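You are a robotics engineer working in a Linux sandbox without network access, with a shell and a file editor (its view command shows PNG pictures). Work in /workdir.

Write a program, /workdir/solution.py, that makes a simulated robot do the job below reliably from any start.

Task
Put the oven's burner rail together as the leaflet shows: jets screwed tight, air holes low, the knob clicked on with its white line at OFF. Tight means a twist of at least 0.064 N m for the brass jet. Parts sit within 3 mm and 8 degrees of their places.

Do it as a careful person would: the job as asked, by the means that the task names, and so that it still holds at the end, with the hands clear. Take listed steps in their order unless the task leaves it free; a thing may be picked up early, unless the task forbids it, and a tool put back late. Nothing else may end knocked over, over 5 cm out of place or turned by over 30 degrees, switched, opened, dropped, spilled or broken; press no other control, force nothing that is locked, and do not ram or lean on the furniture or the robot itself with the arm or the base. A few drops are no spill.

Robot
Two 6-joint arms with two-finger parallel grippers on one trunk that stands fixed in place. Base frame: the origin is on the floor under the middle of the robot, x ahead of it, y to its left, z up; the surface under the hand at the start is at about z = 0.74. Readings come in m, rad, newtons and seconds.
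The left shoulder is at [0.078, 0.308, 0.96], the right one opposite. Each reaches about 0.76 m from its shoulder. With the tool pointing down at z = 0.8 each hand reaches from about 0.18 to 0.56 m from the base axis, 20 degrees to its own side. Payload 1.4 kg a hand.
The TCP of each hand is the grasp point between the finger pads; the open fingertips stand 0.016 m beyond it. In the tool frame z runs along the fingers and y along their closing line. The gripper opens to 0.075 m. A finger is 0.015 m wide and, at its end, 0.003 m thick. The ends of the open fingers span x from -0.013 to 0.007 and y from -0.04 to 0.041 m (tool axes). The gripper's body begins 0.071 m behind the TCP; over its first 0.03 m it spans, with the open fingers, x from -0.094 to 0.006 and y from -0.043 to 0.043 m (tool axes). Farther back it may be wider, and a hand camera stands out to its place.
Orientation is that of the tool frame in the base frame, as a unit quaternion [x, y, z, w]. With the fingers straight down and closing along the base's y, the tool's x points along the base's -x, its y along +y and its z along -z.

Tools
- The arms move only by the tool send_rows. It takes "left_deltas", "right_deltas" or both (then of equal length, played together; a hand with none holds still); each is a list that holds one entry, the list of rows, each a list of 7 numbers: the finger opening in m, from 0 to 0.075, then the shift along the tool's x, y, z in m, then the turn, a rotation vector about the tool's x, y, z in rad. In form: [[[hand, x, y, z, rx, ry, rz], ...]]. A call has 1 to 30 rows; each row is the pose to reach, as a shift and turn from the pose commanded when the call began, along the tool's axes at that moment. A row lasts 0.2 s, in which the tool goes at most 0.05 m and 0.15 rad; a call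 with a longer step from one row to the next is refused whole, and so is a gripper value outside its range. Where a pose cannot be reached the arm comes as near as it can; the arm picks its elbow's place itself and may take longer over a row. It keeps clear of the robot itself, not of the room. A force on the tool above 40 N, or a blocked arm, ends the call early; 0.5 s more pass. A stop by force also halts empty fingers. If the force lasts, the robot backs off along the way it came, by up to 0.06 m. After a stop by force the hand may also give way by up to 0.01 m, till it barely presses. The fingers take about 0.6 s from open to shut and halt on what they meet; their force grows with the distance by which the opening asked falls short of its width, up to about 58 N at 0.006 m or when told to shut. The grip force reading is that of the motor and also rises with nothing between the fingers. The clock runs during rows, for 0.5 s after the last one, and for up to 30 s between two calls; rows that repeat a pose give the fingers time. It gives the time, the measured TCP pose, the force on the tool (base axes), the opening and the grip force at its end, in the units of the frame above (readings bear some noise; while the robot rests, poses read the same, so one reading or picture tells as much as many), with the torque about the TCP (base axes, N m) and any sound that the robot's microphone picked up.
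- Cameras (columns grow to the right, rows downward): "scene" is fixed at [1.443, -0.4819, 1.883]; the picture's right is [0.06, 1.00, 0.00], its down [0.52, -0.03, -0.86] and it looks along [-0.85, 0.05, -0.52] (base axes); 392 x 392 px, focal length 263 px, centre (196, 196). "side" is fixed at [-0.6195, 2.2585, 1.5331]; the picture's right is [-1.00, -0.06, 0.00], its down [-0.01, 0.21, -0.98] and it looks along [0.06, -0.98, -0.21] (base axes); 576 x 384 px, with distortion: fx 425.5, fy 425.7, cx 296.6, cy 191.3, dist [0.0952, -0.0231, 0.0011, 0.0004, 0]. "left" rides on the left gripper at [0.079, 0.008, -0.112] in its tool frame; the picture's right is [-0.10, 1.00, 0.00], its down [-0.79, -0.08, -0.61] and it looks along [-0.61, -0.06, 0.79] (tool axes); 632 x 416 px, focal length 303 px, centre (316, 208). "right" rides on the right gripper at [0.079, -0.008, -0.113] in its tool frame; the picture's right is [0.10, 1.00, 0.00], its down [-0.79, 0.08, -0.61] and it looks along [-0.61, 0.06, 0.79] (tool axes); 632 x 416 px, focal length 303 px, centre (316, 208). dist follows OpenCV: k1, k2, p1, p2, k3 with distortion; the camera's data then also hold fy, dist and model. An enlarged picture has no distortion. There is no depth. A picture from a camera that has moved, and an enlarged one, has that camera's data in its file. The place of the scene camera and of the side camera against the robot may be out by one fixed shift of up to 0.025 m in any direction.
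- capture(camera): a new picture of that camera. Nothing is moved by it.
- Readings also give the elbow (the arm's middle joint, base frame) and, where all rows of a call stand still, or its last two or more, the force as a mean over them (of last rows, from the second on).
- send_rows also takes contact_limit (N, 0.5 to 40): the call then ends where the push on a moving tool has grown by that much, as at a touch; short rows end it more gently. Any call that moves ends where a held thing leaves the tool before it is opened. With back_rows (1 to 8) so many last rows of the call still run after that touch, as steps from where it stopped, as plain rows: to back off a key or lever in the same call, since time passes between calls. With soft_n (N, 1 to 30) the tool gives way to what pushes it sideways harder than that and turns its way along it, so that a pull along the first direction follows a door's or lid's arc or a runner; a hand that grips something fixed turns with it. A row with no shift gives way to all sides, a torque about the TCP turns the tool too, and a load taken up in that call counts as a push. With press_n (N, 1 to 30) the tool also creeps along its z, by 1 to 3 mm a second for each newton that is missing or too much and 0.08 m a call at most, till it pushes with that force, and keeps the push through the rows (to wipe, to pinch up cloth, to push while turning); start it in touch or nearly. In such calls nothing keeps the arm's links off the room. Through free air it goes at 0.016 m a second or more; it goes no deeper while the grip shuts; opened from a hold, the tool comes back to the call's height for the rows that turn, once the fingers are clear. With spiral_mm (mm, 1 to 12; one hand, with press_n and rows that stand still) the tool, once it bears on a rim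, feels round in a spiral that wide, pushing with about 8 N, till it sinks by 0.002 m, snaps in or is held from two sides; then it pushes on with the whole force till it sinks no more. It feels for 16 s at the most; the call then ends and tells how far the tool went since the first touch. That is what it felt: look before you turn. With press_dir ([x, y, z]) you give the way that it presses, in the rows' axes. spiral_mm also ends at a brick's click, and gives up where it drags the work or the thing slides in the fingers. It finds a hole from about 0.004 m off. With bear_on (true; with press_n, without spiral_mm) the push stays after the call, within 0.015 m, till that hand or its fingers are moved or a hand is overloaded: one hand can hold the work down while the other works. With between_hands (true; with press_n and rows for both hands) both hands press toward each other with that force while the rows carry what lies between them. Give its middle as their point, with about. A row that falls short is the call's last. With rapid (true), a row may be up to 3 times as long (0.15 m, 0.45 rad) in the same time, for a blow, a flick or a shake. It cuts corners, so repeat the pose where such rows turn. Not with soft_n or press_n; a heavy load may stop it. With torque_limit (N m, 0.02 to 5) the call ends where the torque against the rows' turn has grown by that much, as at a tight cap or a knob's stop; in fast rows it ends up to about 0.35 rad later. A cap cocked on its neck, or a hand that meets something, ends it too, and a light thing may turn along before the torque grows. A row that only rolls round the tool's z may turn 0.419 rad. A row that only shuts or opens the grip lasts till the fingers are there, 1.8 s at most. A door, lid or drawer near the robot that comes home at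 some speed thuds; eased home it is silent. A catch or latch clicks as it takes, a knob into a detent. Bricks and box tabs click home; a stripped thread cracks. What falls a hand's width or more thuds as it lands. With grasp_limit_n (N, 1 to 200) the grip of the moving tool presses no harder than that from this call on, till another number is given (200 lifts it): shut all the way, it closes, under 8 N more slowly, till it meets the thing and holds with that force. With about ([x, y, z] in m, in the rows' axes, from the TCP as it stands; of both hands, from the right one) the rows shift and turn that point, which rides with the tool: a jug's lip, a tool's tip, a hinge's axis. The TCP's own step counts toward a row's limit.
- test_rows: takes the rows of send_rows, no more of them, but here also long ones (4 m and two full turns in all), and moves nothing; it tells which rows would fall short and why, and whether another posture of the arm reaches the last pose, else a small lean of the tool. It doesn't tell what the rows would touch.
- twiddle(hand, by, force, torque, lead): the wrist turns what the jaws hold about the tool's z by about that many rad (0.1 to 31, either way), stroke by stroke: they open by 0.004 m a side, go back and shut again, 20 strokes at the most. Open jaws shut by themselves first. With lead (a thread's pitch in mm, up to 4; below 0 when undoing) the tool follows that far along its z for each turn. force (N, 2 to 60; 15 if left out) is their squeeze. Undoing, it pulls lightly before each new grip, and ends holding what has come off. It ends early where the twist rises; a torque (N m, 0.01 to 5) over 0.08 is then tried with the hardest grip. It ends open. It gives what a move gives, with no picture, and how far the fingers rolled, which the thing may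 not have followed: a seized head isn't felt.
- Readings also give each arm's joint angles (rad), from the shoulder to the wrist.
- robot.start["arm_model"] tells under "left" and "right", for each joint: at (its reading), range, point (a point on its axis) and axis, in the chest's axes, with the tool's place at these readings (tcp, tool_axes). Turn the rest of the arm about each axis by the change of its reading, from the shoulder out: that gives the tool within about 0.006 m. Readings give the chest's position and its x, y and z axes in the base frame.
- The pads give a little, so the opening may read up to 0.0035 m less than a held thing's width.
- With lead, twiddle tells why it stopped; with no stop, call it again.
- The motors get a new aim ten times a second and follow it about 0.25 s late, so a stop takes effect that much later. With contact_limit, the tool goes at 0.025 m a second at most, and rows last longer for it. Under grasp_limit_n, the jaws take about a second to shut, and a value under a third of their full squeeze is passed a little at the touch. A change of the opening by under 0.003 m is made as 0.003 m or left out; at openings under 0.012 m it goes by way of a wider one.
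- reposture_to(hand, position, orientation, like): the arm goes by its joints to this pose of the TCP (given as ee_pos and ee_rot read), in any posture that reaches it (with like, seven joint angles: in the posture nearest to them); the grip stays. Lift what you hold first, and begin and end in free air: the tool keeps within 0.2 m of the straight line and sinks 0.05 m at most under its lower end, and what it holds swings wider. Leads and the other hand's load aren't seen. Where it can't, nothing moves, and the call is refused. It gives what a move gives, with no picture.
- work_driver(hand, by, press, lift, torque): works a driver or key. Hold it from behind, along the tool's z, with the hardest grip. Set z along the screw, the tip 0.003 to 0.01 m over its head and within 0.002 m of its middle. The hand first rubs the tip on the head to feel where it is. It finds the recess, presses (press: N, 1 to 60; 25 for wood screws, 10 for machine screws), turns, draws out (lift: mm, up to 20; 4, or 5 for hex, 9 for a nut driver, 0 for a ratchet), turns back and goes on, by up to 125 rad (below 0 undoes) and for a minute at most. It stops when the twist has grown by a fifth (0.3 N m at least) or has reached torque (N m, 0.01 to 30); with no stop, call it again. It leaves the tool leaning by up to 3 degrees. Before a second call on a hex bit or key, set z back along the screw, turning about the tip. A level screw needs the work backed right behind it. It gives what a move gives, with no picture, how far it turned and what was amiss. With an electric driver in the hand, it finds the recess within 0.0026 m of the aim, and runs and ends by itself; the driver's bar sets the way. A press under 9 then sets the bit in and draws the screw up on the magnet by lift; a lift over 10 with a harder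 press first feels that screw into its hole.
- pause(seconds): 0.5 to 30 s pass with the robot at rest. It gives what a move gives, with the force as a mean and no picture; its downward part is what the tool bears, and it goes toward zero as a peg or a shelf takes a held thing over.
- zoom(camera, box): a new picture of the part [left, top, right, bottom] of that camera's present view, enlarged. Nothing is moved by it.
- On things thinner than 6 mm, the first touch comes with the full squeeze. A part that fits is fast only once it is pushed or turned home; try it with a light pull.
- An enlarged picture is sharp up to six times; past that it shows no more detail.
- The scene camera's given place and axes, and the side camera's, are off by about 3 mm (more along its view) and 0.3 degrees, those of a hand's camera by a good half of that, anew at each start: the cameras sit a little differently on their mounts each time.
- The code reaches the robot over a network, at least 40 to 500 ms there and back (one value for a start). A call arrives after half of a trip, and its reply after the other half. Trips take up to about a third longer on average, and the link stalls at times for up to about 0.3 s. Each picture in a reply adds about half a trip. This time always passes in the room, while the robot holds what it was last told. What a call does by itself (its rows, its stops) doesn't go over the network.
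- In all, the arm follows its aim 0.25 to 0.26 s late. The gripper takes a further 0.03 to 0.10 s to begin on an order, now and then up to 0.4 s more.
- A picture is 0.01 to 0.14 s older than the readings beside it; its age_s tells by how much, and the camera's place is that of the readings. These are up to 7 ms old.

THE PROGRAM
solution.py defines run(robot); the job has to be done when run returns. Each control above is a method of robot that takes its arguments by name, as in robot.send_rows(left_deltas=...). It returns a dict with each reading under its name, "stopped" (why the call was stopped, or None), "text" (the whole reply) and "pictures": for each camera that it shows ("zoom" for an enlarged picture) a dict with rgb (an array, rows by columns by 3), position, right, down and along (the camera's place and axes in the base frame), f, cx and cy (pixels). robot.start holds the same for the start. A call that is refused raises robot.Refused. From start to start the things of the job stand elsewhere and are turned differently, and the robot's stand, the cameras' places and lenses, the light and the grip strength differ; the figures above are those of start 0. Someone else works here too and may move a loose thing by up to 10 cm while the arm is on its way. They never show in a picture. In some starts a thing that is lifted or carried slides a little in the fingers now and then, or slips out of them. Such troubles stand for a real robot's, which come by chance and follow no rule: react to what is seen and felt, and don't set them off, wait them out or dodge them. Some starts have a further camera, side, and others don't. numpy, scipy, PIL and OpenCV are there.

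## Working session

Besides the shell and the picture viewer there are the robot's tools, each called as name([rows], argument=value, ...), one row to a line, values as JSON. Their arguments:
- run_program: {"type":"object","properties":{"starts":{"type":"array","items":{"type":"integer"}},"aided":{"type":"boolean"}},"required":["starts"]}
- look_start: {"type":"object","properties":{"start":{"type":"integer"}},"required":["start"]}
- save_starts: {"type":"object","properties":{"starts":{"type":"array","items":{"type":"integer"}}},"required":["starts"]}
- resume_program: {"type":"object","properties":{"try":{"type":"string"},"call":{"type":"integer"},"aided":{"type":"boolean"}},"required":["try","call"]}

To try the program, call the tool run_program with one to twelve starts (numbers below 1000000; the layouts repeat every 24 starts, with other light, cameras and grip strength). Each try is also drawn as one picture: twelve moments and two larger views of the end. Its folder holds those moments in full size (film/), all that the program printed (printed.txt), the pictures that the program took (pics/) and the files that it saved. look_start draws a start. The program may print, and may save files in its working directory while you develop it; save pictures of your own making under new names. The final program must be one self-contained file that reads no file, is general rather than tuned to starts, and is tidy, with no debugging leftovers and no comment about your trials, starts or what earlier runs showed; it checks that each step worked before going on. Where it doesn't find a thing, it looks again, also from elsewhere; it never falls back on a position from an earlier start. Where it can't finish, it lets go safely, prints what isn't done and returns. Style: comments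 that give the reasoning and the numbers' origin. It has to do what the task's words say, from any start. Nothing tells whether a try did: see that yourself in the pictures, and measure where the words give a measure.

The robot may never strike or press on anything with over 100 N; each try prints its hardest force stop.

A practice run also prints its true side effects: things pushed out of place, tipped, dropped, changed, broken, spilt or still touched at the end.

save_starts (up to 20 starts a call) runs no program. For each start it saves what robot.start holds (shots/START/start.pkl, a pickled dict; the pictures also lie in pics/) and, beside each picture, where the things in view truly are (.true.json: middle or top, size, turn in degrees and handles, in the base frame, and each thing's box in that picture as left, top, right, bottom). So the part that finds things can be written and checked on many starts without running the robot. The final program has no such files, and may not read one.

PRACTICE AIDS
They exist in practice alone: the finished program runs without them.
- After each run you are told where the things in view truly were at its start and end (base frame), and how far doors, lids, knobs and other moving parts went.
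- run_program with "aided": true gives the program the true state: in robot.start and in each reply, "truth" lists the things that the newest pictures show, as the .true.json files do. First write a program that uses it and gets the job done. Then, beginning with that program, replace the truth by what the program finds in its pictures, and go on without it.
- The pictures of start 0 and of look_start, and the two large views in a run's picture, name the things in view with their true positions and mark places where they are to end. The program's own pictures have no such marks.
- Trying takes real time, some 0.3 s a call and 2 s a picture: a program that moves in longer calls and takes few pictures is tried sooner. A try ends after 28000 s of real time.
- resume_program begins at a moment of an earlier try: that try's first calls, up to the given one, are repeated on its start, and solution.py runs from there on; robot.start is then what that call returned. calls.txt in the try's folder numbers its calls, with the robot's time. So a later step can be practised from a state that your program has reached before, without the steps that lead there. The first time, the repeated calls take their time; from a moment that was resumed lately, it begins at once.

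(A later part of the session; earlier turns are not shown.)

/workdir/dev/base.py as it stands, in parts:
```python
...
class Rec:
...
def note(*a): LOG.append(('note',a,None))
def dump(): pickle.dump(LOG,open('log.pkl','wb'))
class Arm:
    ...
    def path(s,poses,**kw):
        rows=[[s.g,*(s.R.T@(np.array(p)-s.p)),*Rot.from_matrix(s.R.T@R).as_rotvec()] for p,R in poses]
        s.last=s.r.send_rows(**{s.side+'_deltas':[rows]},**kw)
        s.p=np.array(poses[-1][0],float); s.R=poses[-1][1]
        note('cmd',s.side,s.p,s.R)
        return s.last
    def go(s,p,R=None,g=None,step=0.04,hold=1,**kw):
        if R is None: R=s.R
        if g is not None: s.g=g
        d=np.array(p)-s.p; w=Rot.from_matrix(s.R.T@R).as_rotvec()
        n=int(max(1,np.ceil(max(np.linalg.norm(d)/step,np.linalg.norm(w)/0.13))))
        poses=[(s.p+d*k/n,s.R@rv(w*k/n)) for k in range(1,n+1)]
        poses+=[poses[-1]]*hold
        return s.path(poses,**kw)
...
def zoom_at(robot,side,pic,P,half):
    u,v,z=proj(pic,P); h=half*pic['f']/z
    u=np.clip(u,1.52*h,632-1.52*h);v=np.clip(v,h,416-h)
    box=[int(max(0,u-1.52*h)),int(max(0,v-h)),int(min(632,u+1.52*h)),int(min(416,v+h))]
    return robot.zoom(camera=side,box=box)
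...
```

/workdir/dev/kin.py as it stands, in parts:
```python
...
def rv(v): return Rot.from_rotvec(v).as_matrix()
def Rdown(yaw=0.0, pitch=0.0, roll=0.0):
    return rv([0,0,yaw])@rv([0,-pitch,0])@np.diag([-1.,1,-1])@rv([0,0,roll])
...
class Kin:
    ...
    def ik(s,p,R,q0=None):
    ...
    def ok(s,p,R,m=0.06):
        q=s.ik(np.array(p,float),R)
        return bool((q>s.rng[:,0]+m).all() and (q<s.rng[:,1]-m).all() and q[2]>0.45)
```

View /tmp/m1.png

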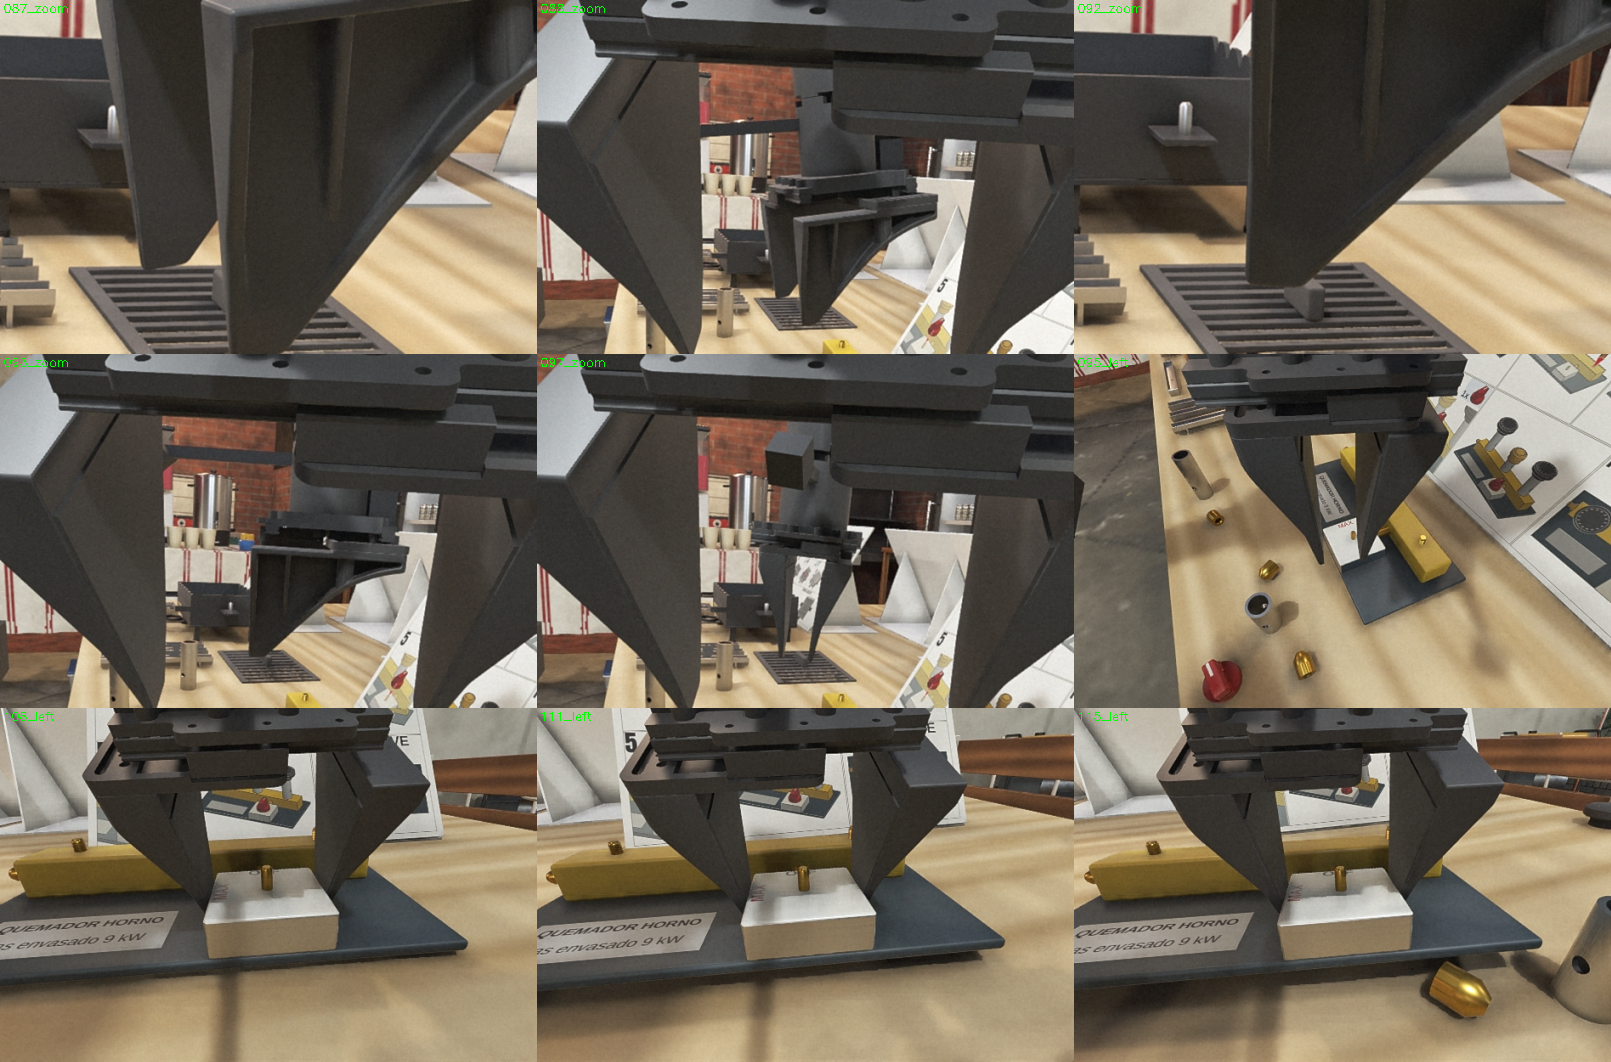

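```bash
cd /workdir; cat > dev/a2.py <<'E'
import sys,pickle,json; sys.path.insert(0,'dev')
from kin import *
from scipy.optimize import least_squares
np.set_printoptions(linewidth=200,suppress=True,precision=1)
for s in range(24):
  d=pickle.load(open(f'shots/{s}/start.pkl','rb'));o='%2d'%s
  for side in('left','right'):
    pic=d['pictures'][side];th=[t for t in json.load(open(f'shots/{s}/pics/000_{side}.true.json'))['things'] if 'box' in t and any(w in t['name'] for w in('jet','head','knob','mixer','cup'))]
    th=[t for t in th if min(t['box'][:2])>0 and t['box'][2]<632]
    if len(th)<4: o+=' '*62;continue
    X=np.array([t['centre'] for t in th]);U=np.array([np.reshape(t['box'],(2,2)).mean(0) for t in th])
    tcp=np.array(d[side+'_ee_pos'])
    def res(e):
        Q=rv(e[3:]);C=np.array([pic['right'],pic['down'],pic['along']])@Q.T
        dd=(X-(tcp+e[:3]+Q@(pic['position']-tcp)))@C.T
        return np.r_[(np.array([316,208])+pic['f']*dd[:,:2]/dd[:,2:]-U).ravel(),e[:3]/.01,e[3:]/.07]
    r=least_squares(res,np.zeros(6))
    o+=' | %-20s %-18s n%2d rms%.1f raw%4.1f'%(r.x[:3]*1e3,np.degrees(r.x[3:]),len(th),r.fun[:-6].std(),np.abs(res(np.zeros(6))[:-6]).mean())
  print(o)
# fingers in the start pictures
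import cv2
for side in('left','right'):
  T=[]
  for s in range(24):
    im=pickle.load(open(f'shots/{s}/start.pkl','rb'))['pictures'][side]['rgb'].astype(np.float32).mean(2)
    T.append(im[330:400,250:450])
  print(side,[np.round(cv2.phaseCorrelate(cv2.Laplacian(cv2.GaussianBlur(T[0],(0,0),1),-1),cv2.Laplacian(cv2.GaussianBlur(t,(0,0),1),-1))[0],1).tolist() for t in T[1:10]])
E
python3 dev/a2.py
```

```text
 0 | [-28.5  11.   -6.8]  [  1.2 -11.7   1.2] n 5 rms2.3 raw17.2 | [ 4.6  0.2 -1.4]     [-0.9  1.5 -2.3]   n 6 rms1.0 raw 6.2
 1 | [-5.  -9.2 -2.6]     [-2.2 -3.8  0.6]   n 8 rms0.6 raw12.8 | [-0.3  2.7  2.5]     [-1.2 -2.5  0.7]   n 8 rms0.8 raw 4.3
 2 | [-4.9 -2.9 -8.1]     [-1.1 -0.1 -2.9]   n10 rms1.2 raw 9.6 | [ 5.2 -8.5 -4.9]     [-1.1  3.3 -2.4]   n 6 rms1.4 raw12.1
 3 | [-26.9  -3.1  -8.2]  [ 2.8 -5.8 -1.9]   n10 rms1.8 raw 6.6 | [-1.8 -3.8 -2.3]     [-2.4  0.9 -3.3]   n 5 rms1.1 raw10.8
 4 | [-4.7 -2.4 -4.5]     [ 2.3 -2.2 -0.5]   n 9 rms0.9 raw 5.1 | [ 3.  -9.3 -0.4]     [-4.   0.9  2.6]   n 8 rms1.0 raw13.9
 5 | [-0.3 -6.7 -3.5]     [-2.3 -1.1 -2.8]   n 9 rms1.8 raw14.0 | [ 3.5 -4.  -1.7]     [ 0.9  0.1 -3.2]   n 4 rms0.3 raw 4.3
 6 | [ 7.5  0.3 -4. ]     [-2.4  1.7 -3.8]   n 9 rms0.7 raw16.3 | [ 6.2 -1.8 -6.7]     [-2.1 -1.   1.5]   n 7 rms0.6 raw 6.2
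 7 | [ 0.6 -0.  -4.5]     [ 0.1 -0.9  0.2]   n 9 rms2.9 raw 2.0 | [-1.3  3.8 -1.4]     [ 1.5 -1.1 -1.3]   n 8 rms1.1 raw 5.8
 8 | [-5.3 -8.9  7.7]     [ 0.  -0.2  0.1]   n 7 rms0.6 raw 5.7 | [ 1.2 -8.8 -9.3]     [0.6 1.7 0.7]      n 5 rms1.0 raw 7.1
 9 | [ 5.9 -2.1 -2.6]     [-3.3  1.   5.4]   n 6 rms0.7 raw12.3 | [-2.7 -2.8 -6.3]     [ 2.1  1.7 -2.4]   n 6 rms1.0 raw 5.5
10 | [-2.2  0.5  2.1]     [0.6 1.6 0.1]      n 9 rms1.2 raw 4.9 | [ 2.2 -2.9 -4.8]     [ 0.5 -0.2  4.3]   n 7 rms1.6 raw 8.6
11 | [-2.  -6.9 -2. ]     [ 0.1 -0.6  0.2]   n 9 rms1.3 raw 3.1 | [-1.3 -3.8 -2. ]     [-0.7  3.3 -0.1]   n 5 rms1.4 raw 9.8
12 | [ 1.7 -0.3 -7.4]     [-0.5  0.7  1.3]   n10 rms0.8 raw 3.0 | [3.3 2.3 1.9]        [-2.2 -0.7 -1.4]   n 7 rms1.5 raw 8.0
13 | [ 1.9 -0.4 -2.8]     [0.5 0.5 1.3]      n 9 rms0.8 raw 2.8 | [ 7.  -8.  -2.3]     [-1.8  2.5  1.6]   n 6 rms1.0 raw11.2
14 | [-1.  -3.9 -3. ]     [-1.6  1.   4.6]   n 9 rms0.7 raw 8.5 | [ 8.9 -8.6 -3.7]     [-6.2  2.   1.9]   n 7 rms0.9 raw22.6
15 | [-5.4  4.2 -2. ]     [-0.8 -0.1 -1.6]   n 5 rms0.5 raw 6.0 | [-2.2 -6.3 -8.1]     [ 1.1  3.  -1.5]   n 8 rms0.8 raw 7.3
16 | [ 6.2 -1.7  4.3]     [-2.2 -0.7  1. ]   n 9 rms0.7 raw 8.4 | [-2.2 11.6  8.2]     [-4.7  1.5 -0.7]   n 8 rms2.6 raw11.0
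17 | [-10.2  -1.6 -13.4]  [ 0.7 -2.  -3.3]   n 7 rms0.8 raw 6.9                                                              
18 | [-6.2 -1.8 -4.6]     [-1.  -1.7 -1.2]   n 9 rms1.3 raw 4.7 | [ 6.8  3.2 -0.3]     [-1.4  1.5  0.5]   n 6 rms0.8 raw 3.1
19 | [ 4.3 -3.1 -1.4]     [-2.1 -0.9  1.1]   n10 rms1.0 raw 8.0 | [-3.5  3.1 -5.9]     [0.7 0.1 2.3]      n 8 rms1.1 raw 9.9
20 | [-5.1 -0.5 -2.8]     [ 2.4 -4.2 -0.3]   n 9 rms1.2 raw 9.5 | [ 0.4 -2.5 -7.3]     [-0.4  0.4 -5.3]   n 8 rms1.2 raw14.6
21 | [-5.3  1.5 -3.9]     [ 0.3 -0.2 -2.6]   n 8 rms1.5 raw 4.7 | [ 1.5 -8.9 -4.2]     [-2.1  2.6  4.4]   n 7 rms0.9 raw14.4
22 | [-6.1 -2.9 -9.8]     [-0.7 -3.6 -1.1]   n 9 rms0.9 raw 6.5 | [ 2.   1.3 -0.4]     [-1.9 -0.7  1.2]   n 9 rms1.3 raw 3.8
23 | [-31.   -7.7 -22.2]  [  0.9 -13.4   3.7] n 5 rms1.6 raw12.2 | [ 0.5  7.  -2.7]     [ 1.  -1.3 -0.7]   n 8 rms1.2 raw 7.1
left [[-1.0, 0.5], [1.0, 25.0], [0.4, 0.3], [-33.3, 1.6], [0.0, 0.1], [44.8, 83.4], [-1.5, 0.5], [-0.9, -2.1], [-3.2, 0.7]]
right [[1.0, -8.3], [-58.9, 0.4], [0.5, 7.8], [-3.4, 0.1], [9.2, -2.9], [-2.0, 1.6], [-53.7, 1.2], [0.4, 4.1], [-42.6, 1.5]]
```

```bash
cd /workdir; cat > dev/e4.py <<'E'
def pose_for(A,P,d,R,alpha=0.3):
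    cam=np.array(P)-d*(R@[-np.sin(alpha),0,np.cos(alpha)])
    return cam-R@[0.079,0.008 if A.side=='left' else -0.008,-0.112]
def run(robot):
    robot=Rec(robot)
    try: main(robot)
    finally: dump()
def main(robot):
    A={s:Arm(robot,s) for s in('left','right')}; K={s:Kin(robot.start,s) for s in A}
    T={}
    def add(r):
        for t in r.get('truth',[]): T[(t['name'],tuple(t['centre']))]=t
    add(robot.start)
    home={'left':[0.27,0.42,0.96],'right':[0.27,-0.32,0.96]}
    for s in A: A[s].go(home[s],Rdown())
    rng=np.random.default_rng(int(robot.start['left_ee_pos'][0]*1e4))
    for s,y in(('left',0.32),('right',-0.04)):
        for x,z,t in((0.26,0.96,0),(0.34,0.96,0.1),(0.42,0.96,0.22),(0.50,0.97,0.36)):
            R=Rdown(0,t)
            assert K[s].ok([x,y,z],R),(s,x)
            A[s].go([x,y,z],R); note('survey'); add(robot.capture(camera=s))
        A[s].go(home[s],Rdown())
    rail=[t for t in T.values() if t['name']=='burner rail'][0]; C=np.array(rail['centre'])
    parts=[t for t in T.values() if any(w in t['name'] for w in('jet','head','knob','mixer'))]
    for s in A:
        a=A[s]; n=0; poses=[]
        for i in range(3000):
            P=C+rng.uniform(-1,1,3)*[0.02,0.05,0]
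            R=Rdown(rng.uniform(-1.3,1.3),rng.uniform(-.3,.7),rng.uniform(-.5,.5)); p=pose_for(a,P,rng.uniform(.24,.36),R,rng.uniform(.25,.4))
            if p[2]>0.86 and p[0]<C[0]+0.04 and K[s].ok(p,R,0.15) and abs(K[s].ik(p,R)[4]-1.57)<0.9: poses.append((K[s].ik(p,R)[5],i,p,R))
            if len(poses)==(10 if s=='left' else 5): break
        for _,_,p,R in sorted(poses):
            a.go(p,R); note('rail'); robot.capture(camera=s)
        a.go([a.p[0]-0.05,a.p[1],0.93],Rdown(0,.4))
        for t in parts:
            P=np.array(t['centre'])
            if (P[1]>0.05)!=(s=='left'): continue
            for i in range(500):
                az=np.arctan2(P[1]-K[s].pt[0,1],P[0]-.06)
                R=Rdown(az+rng.uniform(-.6,.6),rng.uniform(0,.7)); p=P+[0,0,rng.uniform(.07,.09)]
                if p[2]<0.85: p[2]=0.85
                if K[s].ok(p,R,0.15): break
            else: continue
            a.go(p,R); note('part',t); pic=robot.capture(camera=s)['pictures'][s]; zoom_at(robot,s,pic,P,0.02+0.6*max(t['size']))
        a.go(home[s],Rdown())
E
cat dev/kin.py dev/base.py dev/e4.py > solution.py
```

```text
(no output)
```

run_program(starts=[5,17,21], aided=true)

```text
start 5: the program crashed; ended at 20 s after 17 calls; force stops 0; side effects: none; picture: runs/009_start5/film.png
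truly, at the start (base frame, m): burner rail middle [0.472, 0.124, 0.763], turned -88.0 degrees; long mixer tube middle [0.285, 0.27, 0.777], turned 107.0 degrees; large burner head middle [0.31, -0.149, 0.753], turned 152.0 degrees; short mixer tube middle [0.353, 0.346, 0.765], turned 169.0 degrees; small burner head middle [0.34, -0.066, 0.753], turned -19.0 degrees; long mixer tube middle [0.486, 0.401, 0.777], turned -58.0 degrees; large burner head middle [0.49, -0.087, 0.753], turned 90.0 degrees; brass jet middle [0.234, 0.171, 0.749], turned -97.0 degrees; brass jet middle [0.3, 0.211, 0.749], turned -157.0 degrees; brass jet middle [0.353, 0.066, 0.749], turned 78.0 degrees; gas knob middle [0.226, -0.093, 0.753], turned -75.0 degrees; leaflet middle [0.666, 0.178, 0.873], turned -91.0 degrees
truly, at the end (base frame, m): burner rail middle [0.472, 0.124, 0.763], turned -88.0 degrees; long mixer tube middle [0.285, 0.27, 0.777], turned 107.0 degrees; short mixer tube middle [0.353, 0.346, 0.765], turned 169.0 degrees; long mixer tube middle [0.486, 0.401, 0.777], turned -58.0 degrees; large burner head middle [0.49, -0.087, 0.753], turned 90.0 degrees; grill bar middle [0.315, 0.555, 0.75], turned -90.0 degrees; grill bar middle [0.315, 0.605, 0.75], turned -90.0 degrees; grill bar middle [0.315, 0.655, 0.75], turned -90.0 degrees; coal grate middle [0.511, 0.555, 0.751], turned -90.0 degrees; leaflet middle [0.666, 0.178, 0.873], turned -91.0 degrees; grease cup middle [0.3, 0.75, 0.758], turned -90.0 degrees
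Traceback (most recent call last):
  File "solution.py", line 102, in run
    try: main(robot)
         ~~~~^^^^^^^
  File "solution.py", line 116, in main
    assert K[s].ok([x,y,z],R),(s,x)
           ~~~~~~~^^^^^^^^^^^
AssertionError: ('right', 0.5)

start 17: the program crashed; ended at 16 s after 17 calls; force stops 0; side effects: none; picture: runs/009_start17/film.png
truly, at the start (base frame, m): burner rail middle [0.609, 0.179, 0.763], turned -98.0 degrees; long mixer tube middle [0.683, 0.426, 0.777], turned 93.0 degrees; large burner head middle [0.453, -0.046, 0.753], turned -54.0 degrees; short mixer tube middle [0.558, 0.396, 0.765], turned -96.0 degrees; small burner head middle [0.377, 0.09, 0.753], turned 155.0 degrees; long mixer tube middle [0.443, 0.506, 0.777], turned 94.0 degrees; large burner head middle [0.598, -0.075, 0.753], turned 38.0 degrees; brass jet middle [0.415, 0.216, 0.749], turned -130.0 degrees; brass jet middle [0.472, 0.229, 0.749], turned 9.0 degrees; brass jet middle [0.489, 0.024, 0.751], turned -120.0 degrees; gas knob middle [0.49, 0.142, 0.753], turned 174.0 degrees
truly, at the end (base frame, m): burner rail middle [0.609, 0.179, 0.763], turned -98.0 degrees; long mixer tube middle [0.683, 0.426, 0.777], turned 93.0 degrees; large burner head middle [0.453, -0.046, 0.753], turned -54.0 degrees; short mixer tube middle [0.558, 0.396, 0.765], turned -96.0 degrees; small burner head middle [0.377, 0.09, 0.753], turned 155.0 degrees; long mixer tube middle [0.443, 0.506, 0.777], turned 94.0 degrees; large burner head middle [0.598, -0.075, 0.753], turned 38.0 degrees; brass jet middle [0.415, 0.216, 0.749], turned -130.0 degrees; brass jet middle [0.472, 0.229, 0.749], turned 9.0 degrees; brass jet middle [0.489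, 0.024, 0.751], turned -120.0 degrees; gas knob middle [0.49, 0.142, 0.753], turned 174.0 degrees; grill bar middle [0.465, 0.605, 0.75], turned -90.0 degrees; grill bar middle [0.465, 0.655, 0.75], turned -90.0 degrees; grill bar middle [0.465, 0.705, 0.75], turned -90.0 degrees
Traceback (most recent call last):
  File "solution.py", line 102, in run
    try: main(robot)
         ~~~~^^^^^^^
  File "solution.py", line 116, in main
    assert K[s].ok([x,y,z],R),(s,x)
           ~~~~~~~^^^^^^^^^^^
AssertionError: ('right', 0.5)

start 21: the program crashed; ended at 17 s after 17 calls; force stops 0; side effects: none; picture: runs/009_start21/film.png
truly, at the start (base frame, m): burner rail middle [0.507, 0.074, 0.763], turned 95.0 degrees; long mixer tube middle [0.404, 0.341, 0.777], turned 128.0 degrees; large burner head middle [0.369, -0.081, 0.753], turned 116.0 degrees; short mixer tube middle [0.333, 0.341, 0.765], turned 87.0 degrees; small burner head middle [0.572, -0.146, 0.753], turned 61.0 degrees; long mixer tube middle [0.311, 0.29, 0.777], turned -19.0 degrees; large burner head middle [0.308, 0.062, 0.753], turned 140.0 degrees; brass jet middle [0.502, 0.256, 0.749], turned 92.0 degrees; brass jet middle [0.366, 0.159, 0.749], turned -154.0 degrees; brass jet middle [0.401, 0.081, 0.749], turned -39.0 degrees; gas knob middle [0.292, -0.023, 0.753], turned 47.0 degrees; grill bar middle [0.365, 0.505, 0.75], turned -90.0 degrees; leaflet middle [0.71, 0.113, 0.873], turned -89.0 degrees
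truly, at the end (base frame, m): burner rail middle [0.507, 0.074, 0.763], turned 95.0 degrees; long mixer tube middle [0.404, 0.341, 0.777], turned 128.0 degrees; large burner head middle [0.369, -0.081, 0.753], turned 116.0 degrees; short mixer tube middle [0.333, 0.341, 0.765], turned 87.0 degrees; small burner head middle [0.572, -0.146, 0.753], turned 61.0 degrees; long mixer tube middle [0.311, 0.29, 0.777], turned -19.0 degrees; large burner head middle [0.308, 0.062, 0.753], turned 140.0 degrees; brass jet middle [0.502, 0.256, 0.749], turned 92.0 degrees; brass jet middle [0.366, 0.159, 0.749], turned -154.0 degrees; brass jet middle [0.401, 0.081, 0.749], turned -39.0 degrees; gas knob middle [0.292, -0.023, 0.753], turned 47.0 degrees; grill bar middle [0.365, 0.505, 0.75], turned -90.0 degrees; grill bar middle [0.365, 0.555, 0.75], turned -90.0 degrees; grill bar middle [0.365, 0.605, 0.75], turned -90.0 degrees; leaflet middle [0.71, 0.113, 0.873], turned -89.0 degrees; grease cup middle [0.35, 0.7, 0.758], turned -90.0 degrees
Traceback (most recent call last):
  File "solution.py", line 102, in run
    try: main(robot)
         ~~~~^^^^^^^
  File "solution.py", line 116, in main
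    assert K[s].ok([x,y,z],R),(s,x)
           ~~~~~~~^^^^^^^^^^^
AssertionError: ('right', 0.5)
```

```bash
cd /workdir; ls -la runs/*/log.pkl; df -h /workdir | tail -1
```

```text
-rw-r--r-- 1 agent agent  2910033 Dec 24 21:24 runs/006_start1/log.pkl
-rw-r--r-- 1 agent agent 26771008 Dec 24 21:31 runs/007_start11/log.pkl
-rw-r--r-- 1 agent agent 15597231 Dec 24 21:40 runs/008_start12/log.pkl
-rw-r--r-- 1 agent agent  8295212 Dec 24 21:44 runs/009_start17/log.pkl
-rw-r--r-- 1 agent agent  8301220 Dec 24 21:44 runs/009_start21/log.pkl
-rw-r--r-- 1 agent agent  8299207 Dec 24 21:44 runs/009_start5/log.pkl
/dev/vda        252G  1.6G   80G   2% /
```

```bash
cd /workdir; sed -i "s/            R=Rdown(0,t)/            R=Rdown(0.0 if s=='left' else 0.15,t)/; s/('right',-0.04)/('right',-0.08)/; s/(0.50,0.97,0.36)/(0.49,0.96,0.38)/; s/(0.42,0.96,0.22)/(0.41,0.96,0.22)/; s/            assert K\[s\].ok(\[x,y,z\],R),(s,x)/            if not K[s].ok([x,y,z],R): print('skip',s,x); continue/" dev/e4.py; cat dev/kin.py dev/base.py dev/e4.py > solution.py
```

```text
(no output)
```

run_program(starts=[5,17,21], aided=true)

```text
start 5: the program ran to its end; ended at 96 s after 84 calls; force stops 0; side effects: none; picture: runs/010_start5/film.png
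truly, at the start (base frame, m): burner rail middle [0.472, 0.124, 0.763], turned -88.0 degrees; long mixer tube middle [0.285, 0.27, 0.777], turned 107.0 degrees; large burner head middle [0.31, -0.149, 0.753], turned 152.0 degrees; short mixer tube middle [0.353, 0.346, 0.765], turned 169.0 degrees; small burner head middle [0.34, -0.066, 0.753], turned -19.0 degrees; long mixer tube middle [0.486, 0.401, 0.777], turned -58.0 degrees; large burner head middle [0.49, -0.087, 0.753], turned 90.0 degrees; brass jet middle [0.234, 0.171, 0.749], turned -97.0 degrees; brass jet middle [0.3, 0.211, 0.749], turned -157.0 degrees; brass jet middle [0.353, 0.066, 0.749], turned 78.0 degrees; gas knob middle [0.226, -0.093, 0.753], turned -75.0 degrees; leaflet middle [0.666, 0.178, 0.873], turned -91.0 degrees
truly, at the end (base frame, m): burner rail middle [0.472, 0.124, 0.763], turned -88.0 degrees; long mixer tube middle [0.285, 0.27, 0.777], turned 107.0 degrees; large burner head middle [0.31, -0.149, 0.753], turned 152.0 degrees; short mixer tube middle [0.353, 0.346, 0.765], turned 169.0 degrees; small burner head middle [0.34, -0.066, 0.753], turned -19.0 degrees; long mixer tube middle [0.486, 0.401, 0.777], turned -58.0 degrees; large burner head middle [0.49, -0.087, 0.753], turned 90.0 degrees; brass jet middle [0.353, 0.066, 0.749], turned 78.0 degrees; gas knob middle [0.226, -0.093, 0.753], turned -75.0 degrees; grill bar middle [0.315, 0.555, 0.75], turned -90.0 degrees; grill bar middle [0.315, 0.605, 0.75], turned -90.0 degrees; grill bar middle [0.315, 0.655, 0.75], turned -90.0 degrees; coal grate middle [0.511, 0.555, 0.751], turned -90.0 degrees; grease cup middle [0.3, 0.75, 0.758], turned -90.0 degrees

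start 17: the program ran to its end; ended at 78 s after 84 calls; force stops 0; side effects: none; picture: runs/010_start17/film.png
truly, at the start (base frame, m): burner rail middle [0.609, 0.179, 0.763], turned -98.0 degrees; long mixer tube middle [0.683, 0.426, 0.777], turned 93.0 degrees; large burner head middle [0.453, -0.046, 0.753], turned -54.0 degrees; short mixer tube middle [0.558, 0.396, 0.765], turned -96.0 degrees; small burner head middle [0.377, 0.09, 0.753], turned 155.0 degrees; long mixer tube middle [0.443, 0.506, 0.777], turned 94.0 degrees; large burner head middle [0.598, -0.075, 0.753], turned 38.0 degrees; brass jet middle [0.415, 0.216, 0.749], turned -130.0 degrees; brass jet middle [0.472, 0.229, 0.749], turned 9.0 degrees; brass jet middle [0.489, 0.024, 0.751], turned -120.0 degrees; gas knob middle [0.49, 0.142, 0.753], turned 174.0 degrees
truly, at the end (base frame, m): burner rail middle [0.609, 0.179, 0.763], turned -98.0 degrees; long mixer tube middle [0.683, 0.426, 0.777], turned 93.0 degrees; large burner head middle [0.453, -0.046, 0.753], turned -54.0 degrees; short mixer tube middle [0.558, 0.396, 0.765], turned -96.0 degrees; small burner head middle [0.377, 0.09, 0.753], turned 155.0 degrees; long mixer tube middle [0.443, 0.506, 0.777], turned 94.0 degrees; large burner head middle [0.598, -0.075, 0.753], turned 38.0 degrees; brass jet middle [0.415, 0.216, 0.749], turned -130.0 degrees; brass jet middle [0.472, 0.229, 0.749], turned 9.0 degrees; brass jet middle [0.489, 0.024, 0.751], turned -120.0 degrees; gas knob middle [0.49, 0.142, 0.753], turned 174.0 degrees; grill bar middle [0.465, 0.605, 0.75], turned -90.0 degrees; grill bar middle [0.465, 0.655, 0.75], turned -90.0 degrees; grill bar middle [0.465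, 0.705, 0.75], turned -90.0 degrees
truly, parts that move: mailer tuck flap turns from 90 (shut) to 0 (open) degrees: -0 at the start, -0 to -0 on the way, -0 at the end

start 21: the program ran to its end; ended at 80 s after 84 calls; force stops 0; side effects: none; picture: runs/010_start21/film.png
truly, at the start (base frame, m): burner rail middle [0.507, 0.074, 0.763], turned 95.0 degrees; long mixer tube middle [0.404, 0.341, 0.777], turned 128.0 degrees; large burner head middle [0.369, -0.081, 0.753], turned 116.0 degrees; short mixer tube middle [0.333, 0.341, 0.765], turned 87.0 degrees; small burner head middle [0.572, -0.146, 0.753], turned 61.0 degrees; long mixer tube middle [0.311, 0.29, 0.777], turned -19.0 degrees; large burner head middle [0.308, 0.062, 0.753], turned 140.0 degrees; brass jet middle [0.502, 0.256, 0.749], turned 92.0 degrees; brass jet middle [0.366, 0.159, 0.749], turned -154.0 degrees; brass jet middle [0.401, 0.081, 0.749], turned -39.0 degrees; gas knob middle [0.292, -0.023, 0.753], turned 47.0 degrees; grill bar middle [0.365, 0.505, 0.75], turned -90.0 degrees; leaflet middle [0.71, 0.113, 0.873], turned -89.0 degrees
truly, at the end (base frame, m): burner rail middle [0.507, 0.074, 0.763], turned 95.0 degrees; long mixer tube middle [0.404, 0.341, 0.777], turned 128.0 degrees; large burner head middle [0.369, -0.081, 0.753], turned 116.0 degrees; short mixer tube middle [0.333, 0.341, 0.765], turned 87.0 degrees; small burner head middle [0.572, -0.146, 0.753], turned 61.0 degrees; long mixer tube middle [0.311, 0.29, 0.777], turned -19.0 degrees; large burner head middle [0.308, 0.062, 0.753], turned 140.0 degrees; brass jet middle [0.502, 0.256, 0.749], turned 92.0 degrees; brass jet middle [0.366, 0.159, 0.749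], turned -154.0 degrees; brass jet middle [0.401, 0.081, 0.749], turned -39.0 degrees; gas knob middle [0.292, -0.023, 0.753], turned 47.0 degrees; grill bar middle [0.365, 0.505, 0.75], turned -90.0 degrees; grill bar middle [0.365, 0.555, 0.75], turned -90.0 degrees; grill bar middle [0.365, 0.605, 0.75], turned -90.0 degrees; grease cup middle [0.35, 0.7, 0.758], turned -90.0 degrees; coal grate middle [0.561, 0.505, 0.751], turned -90.0 degrees
```

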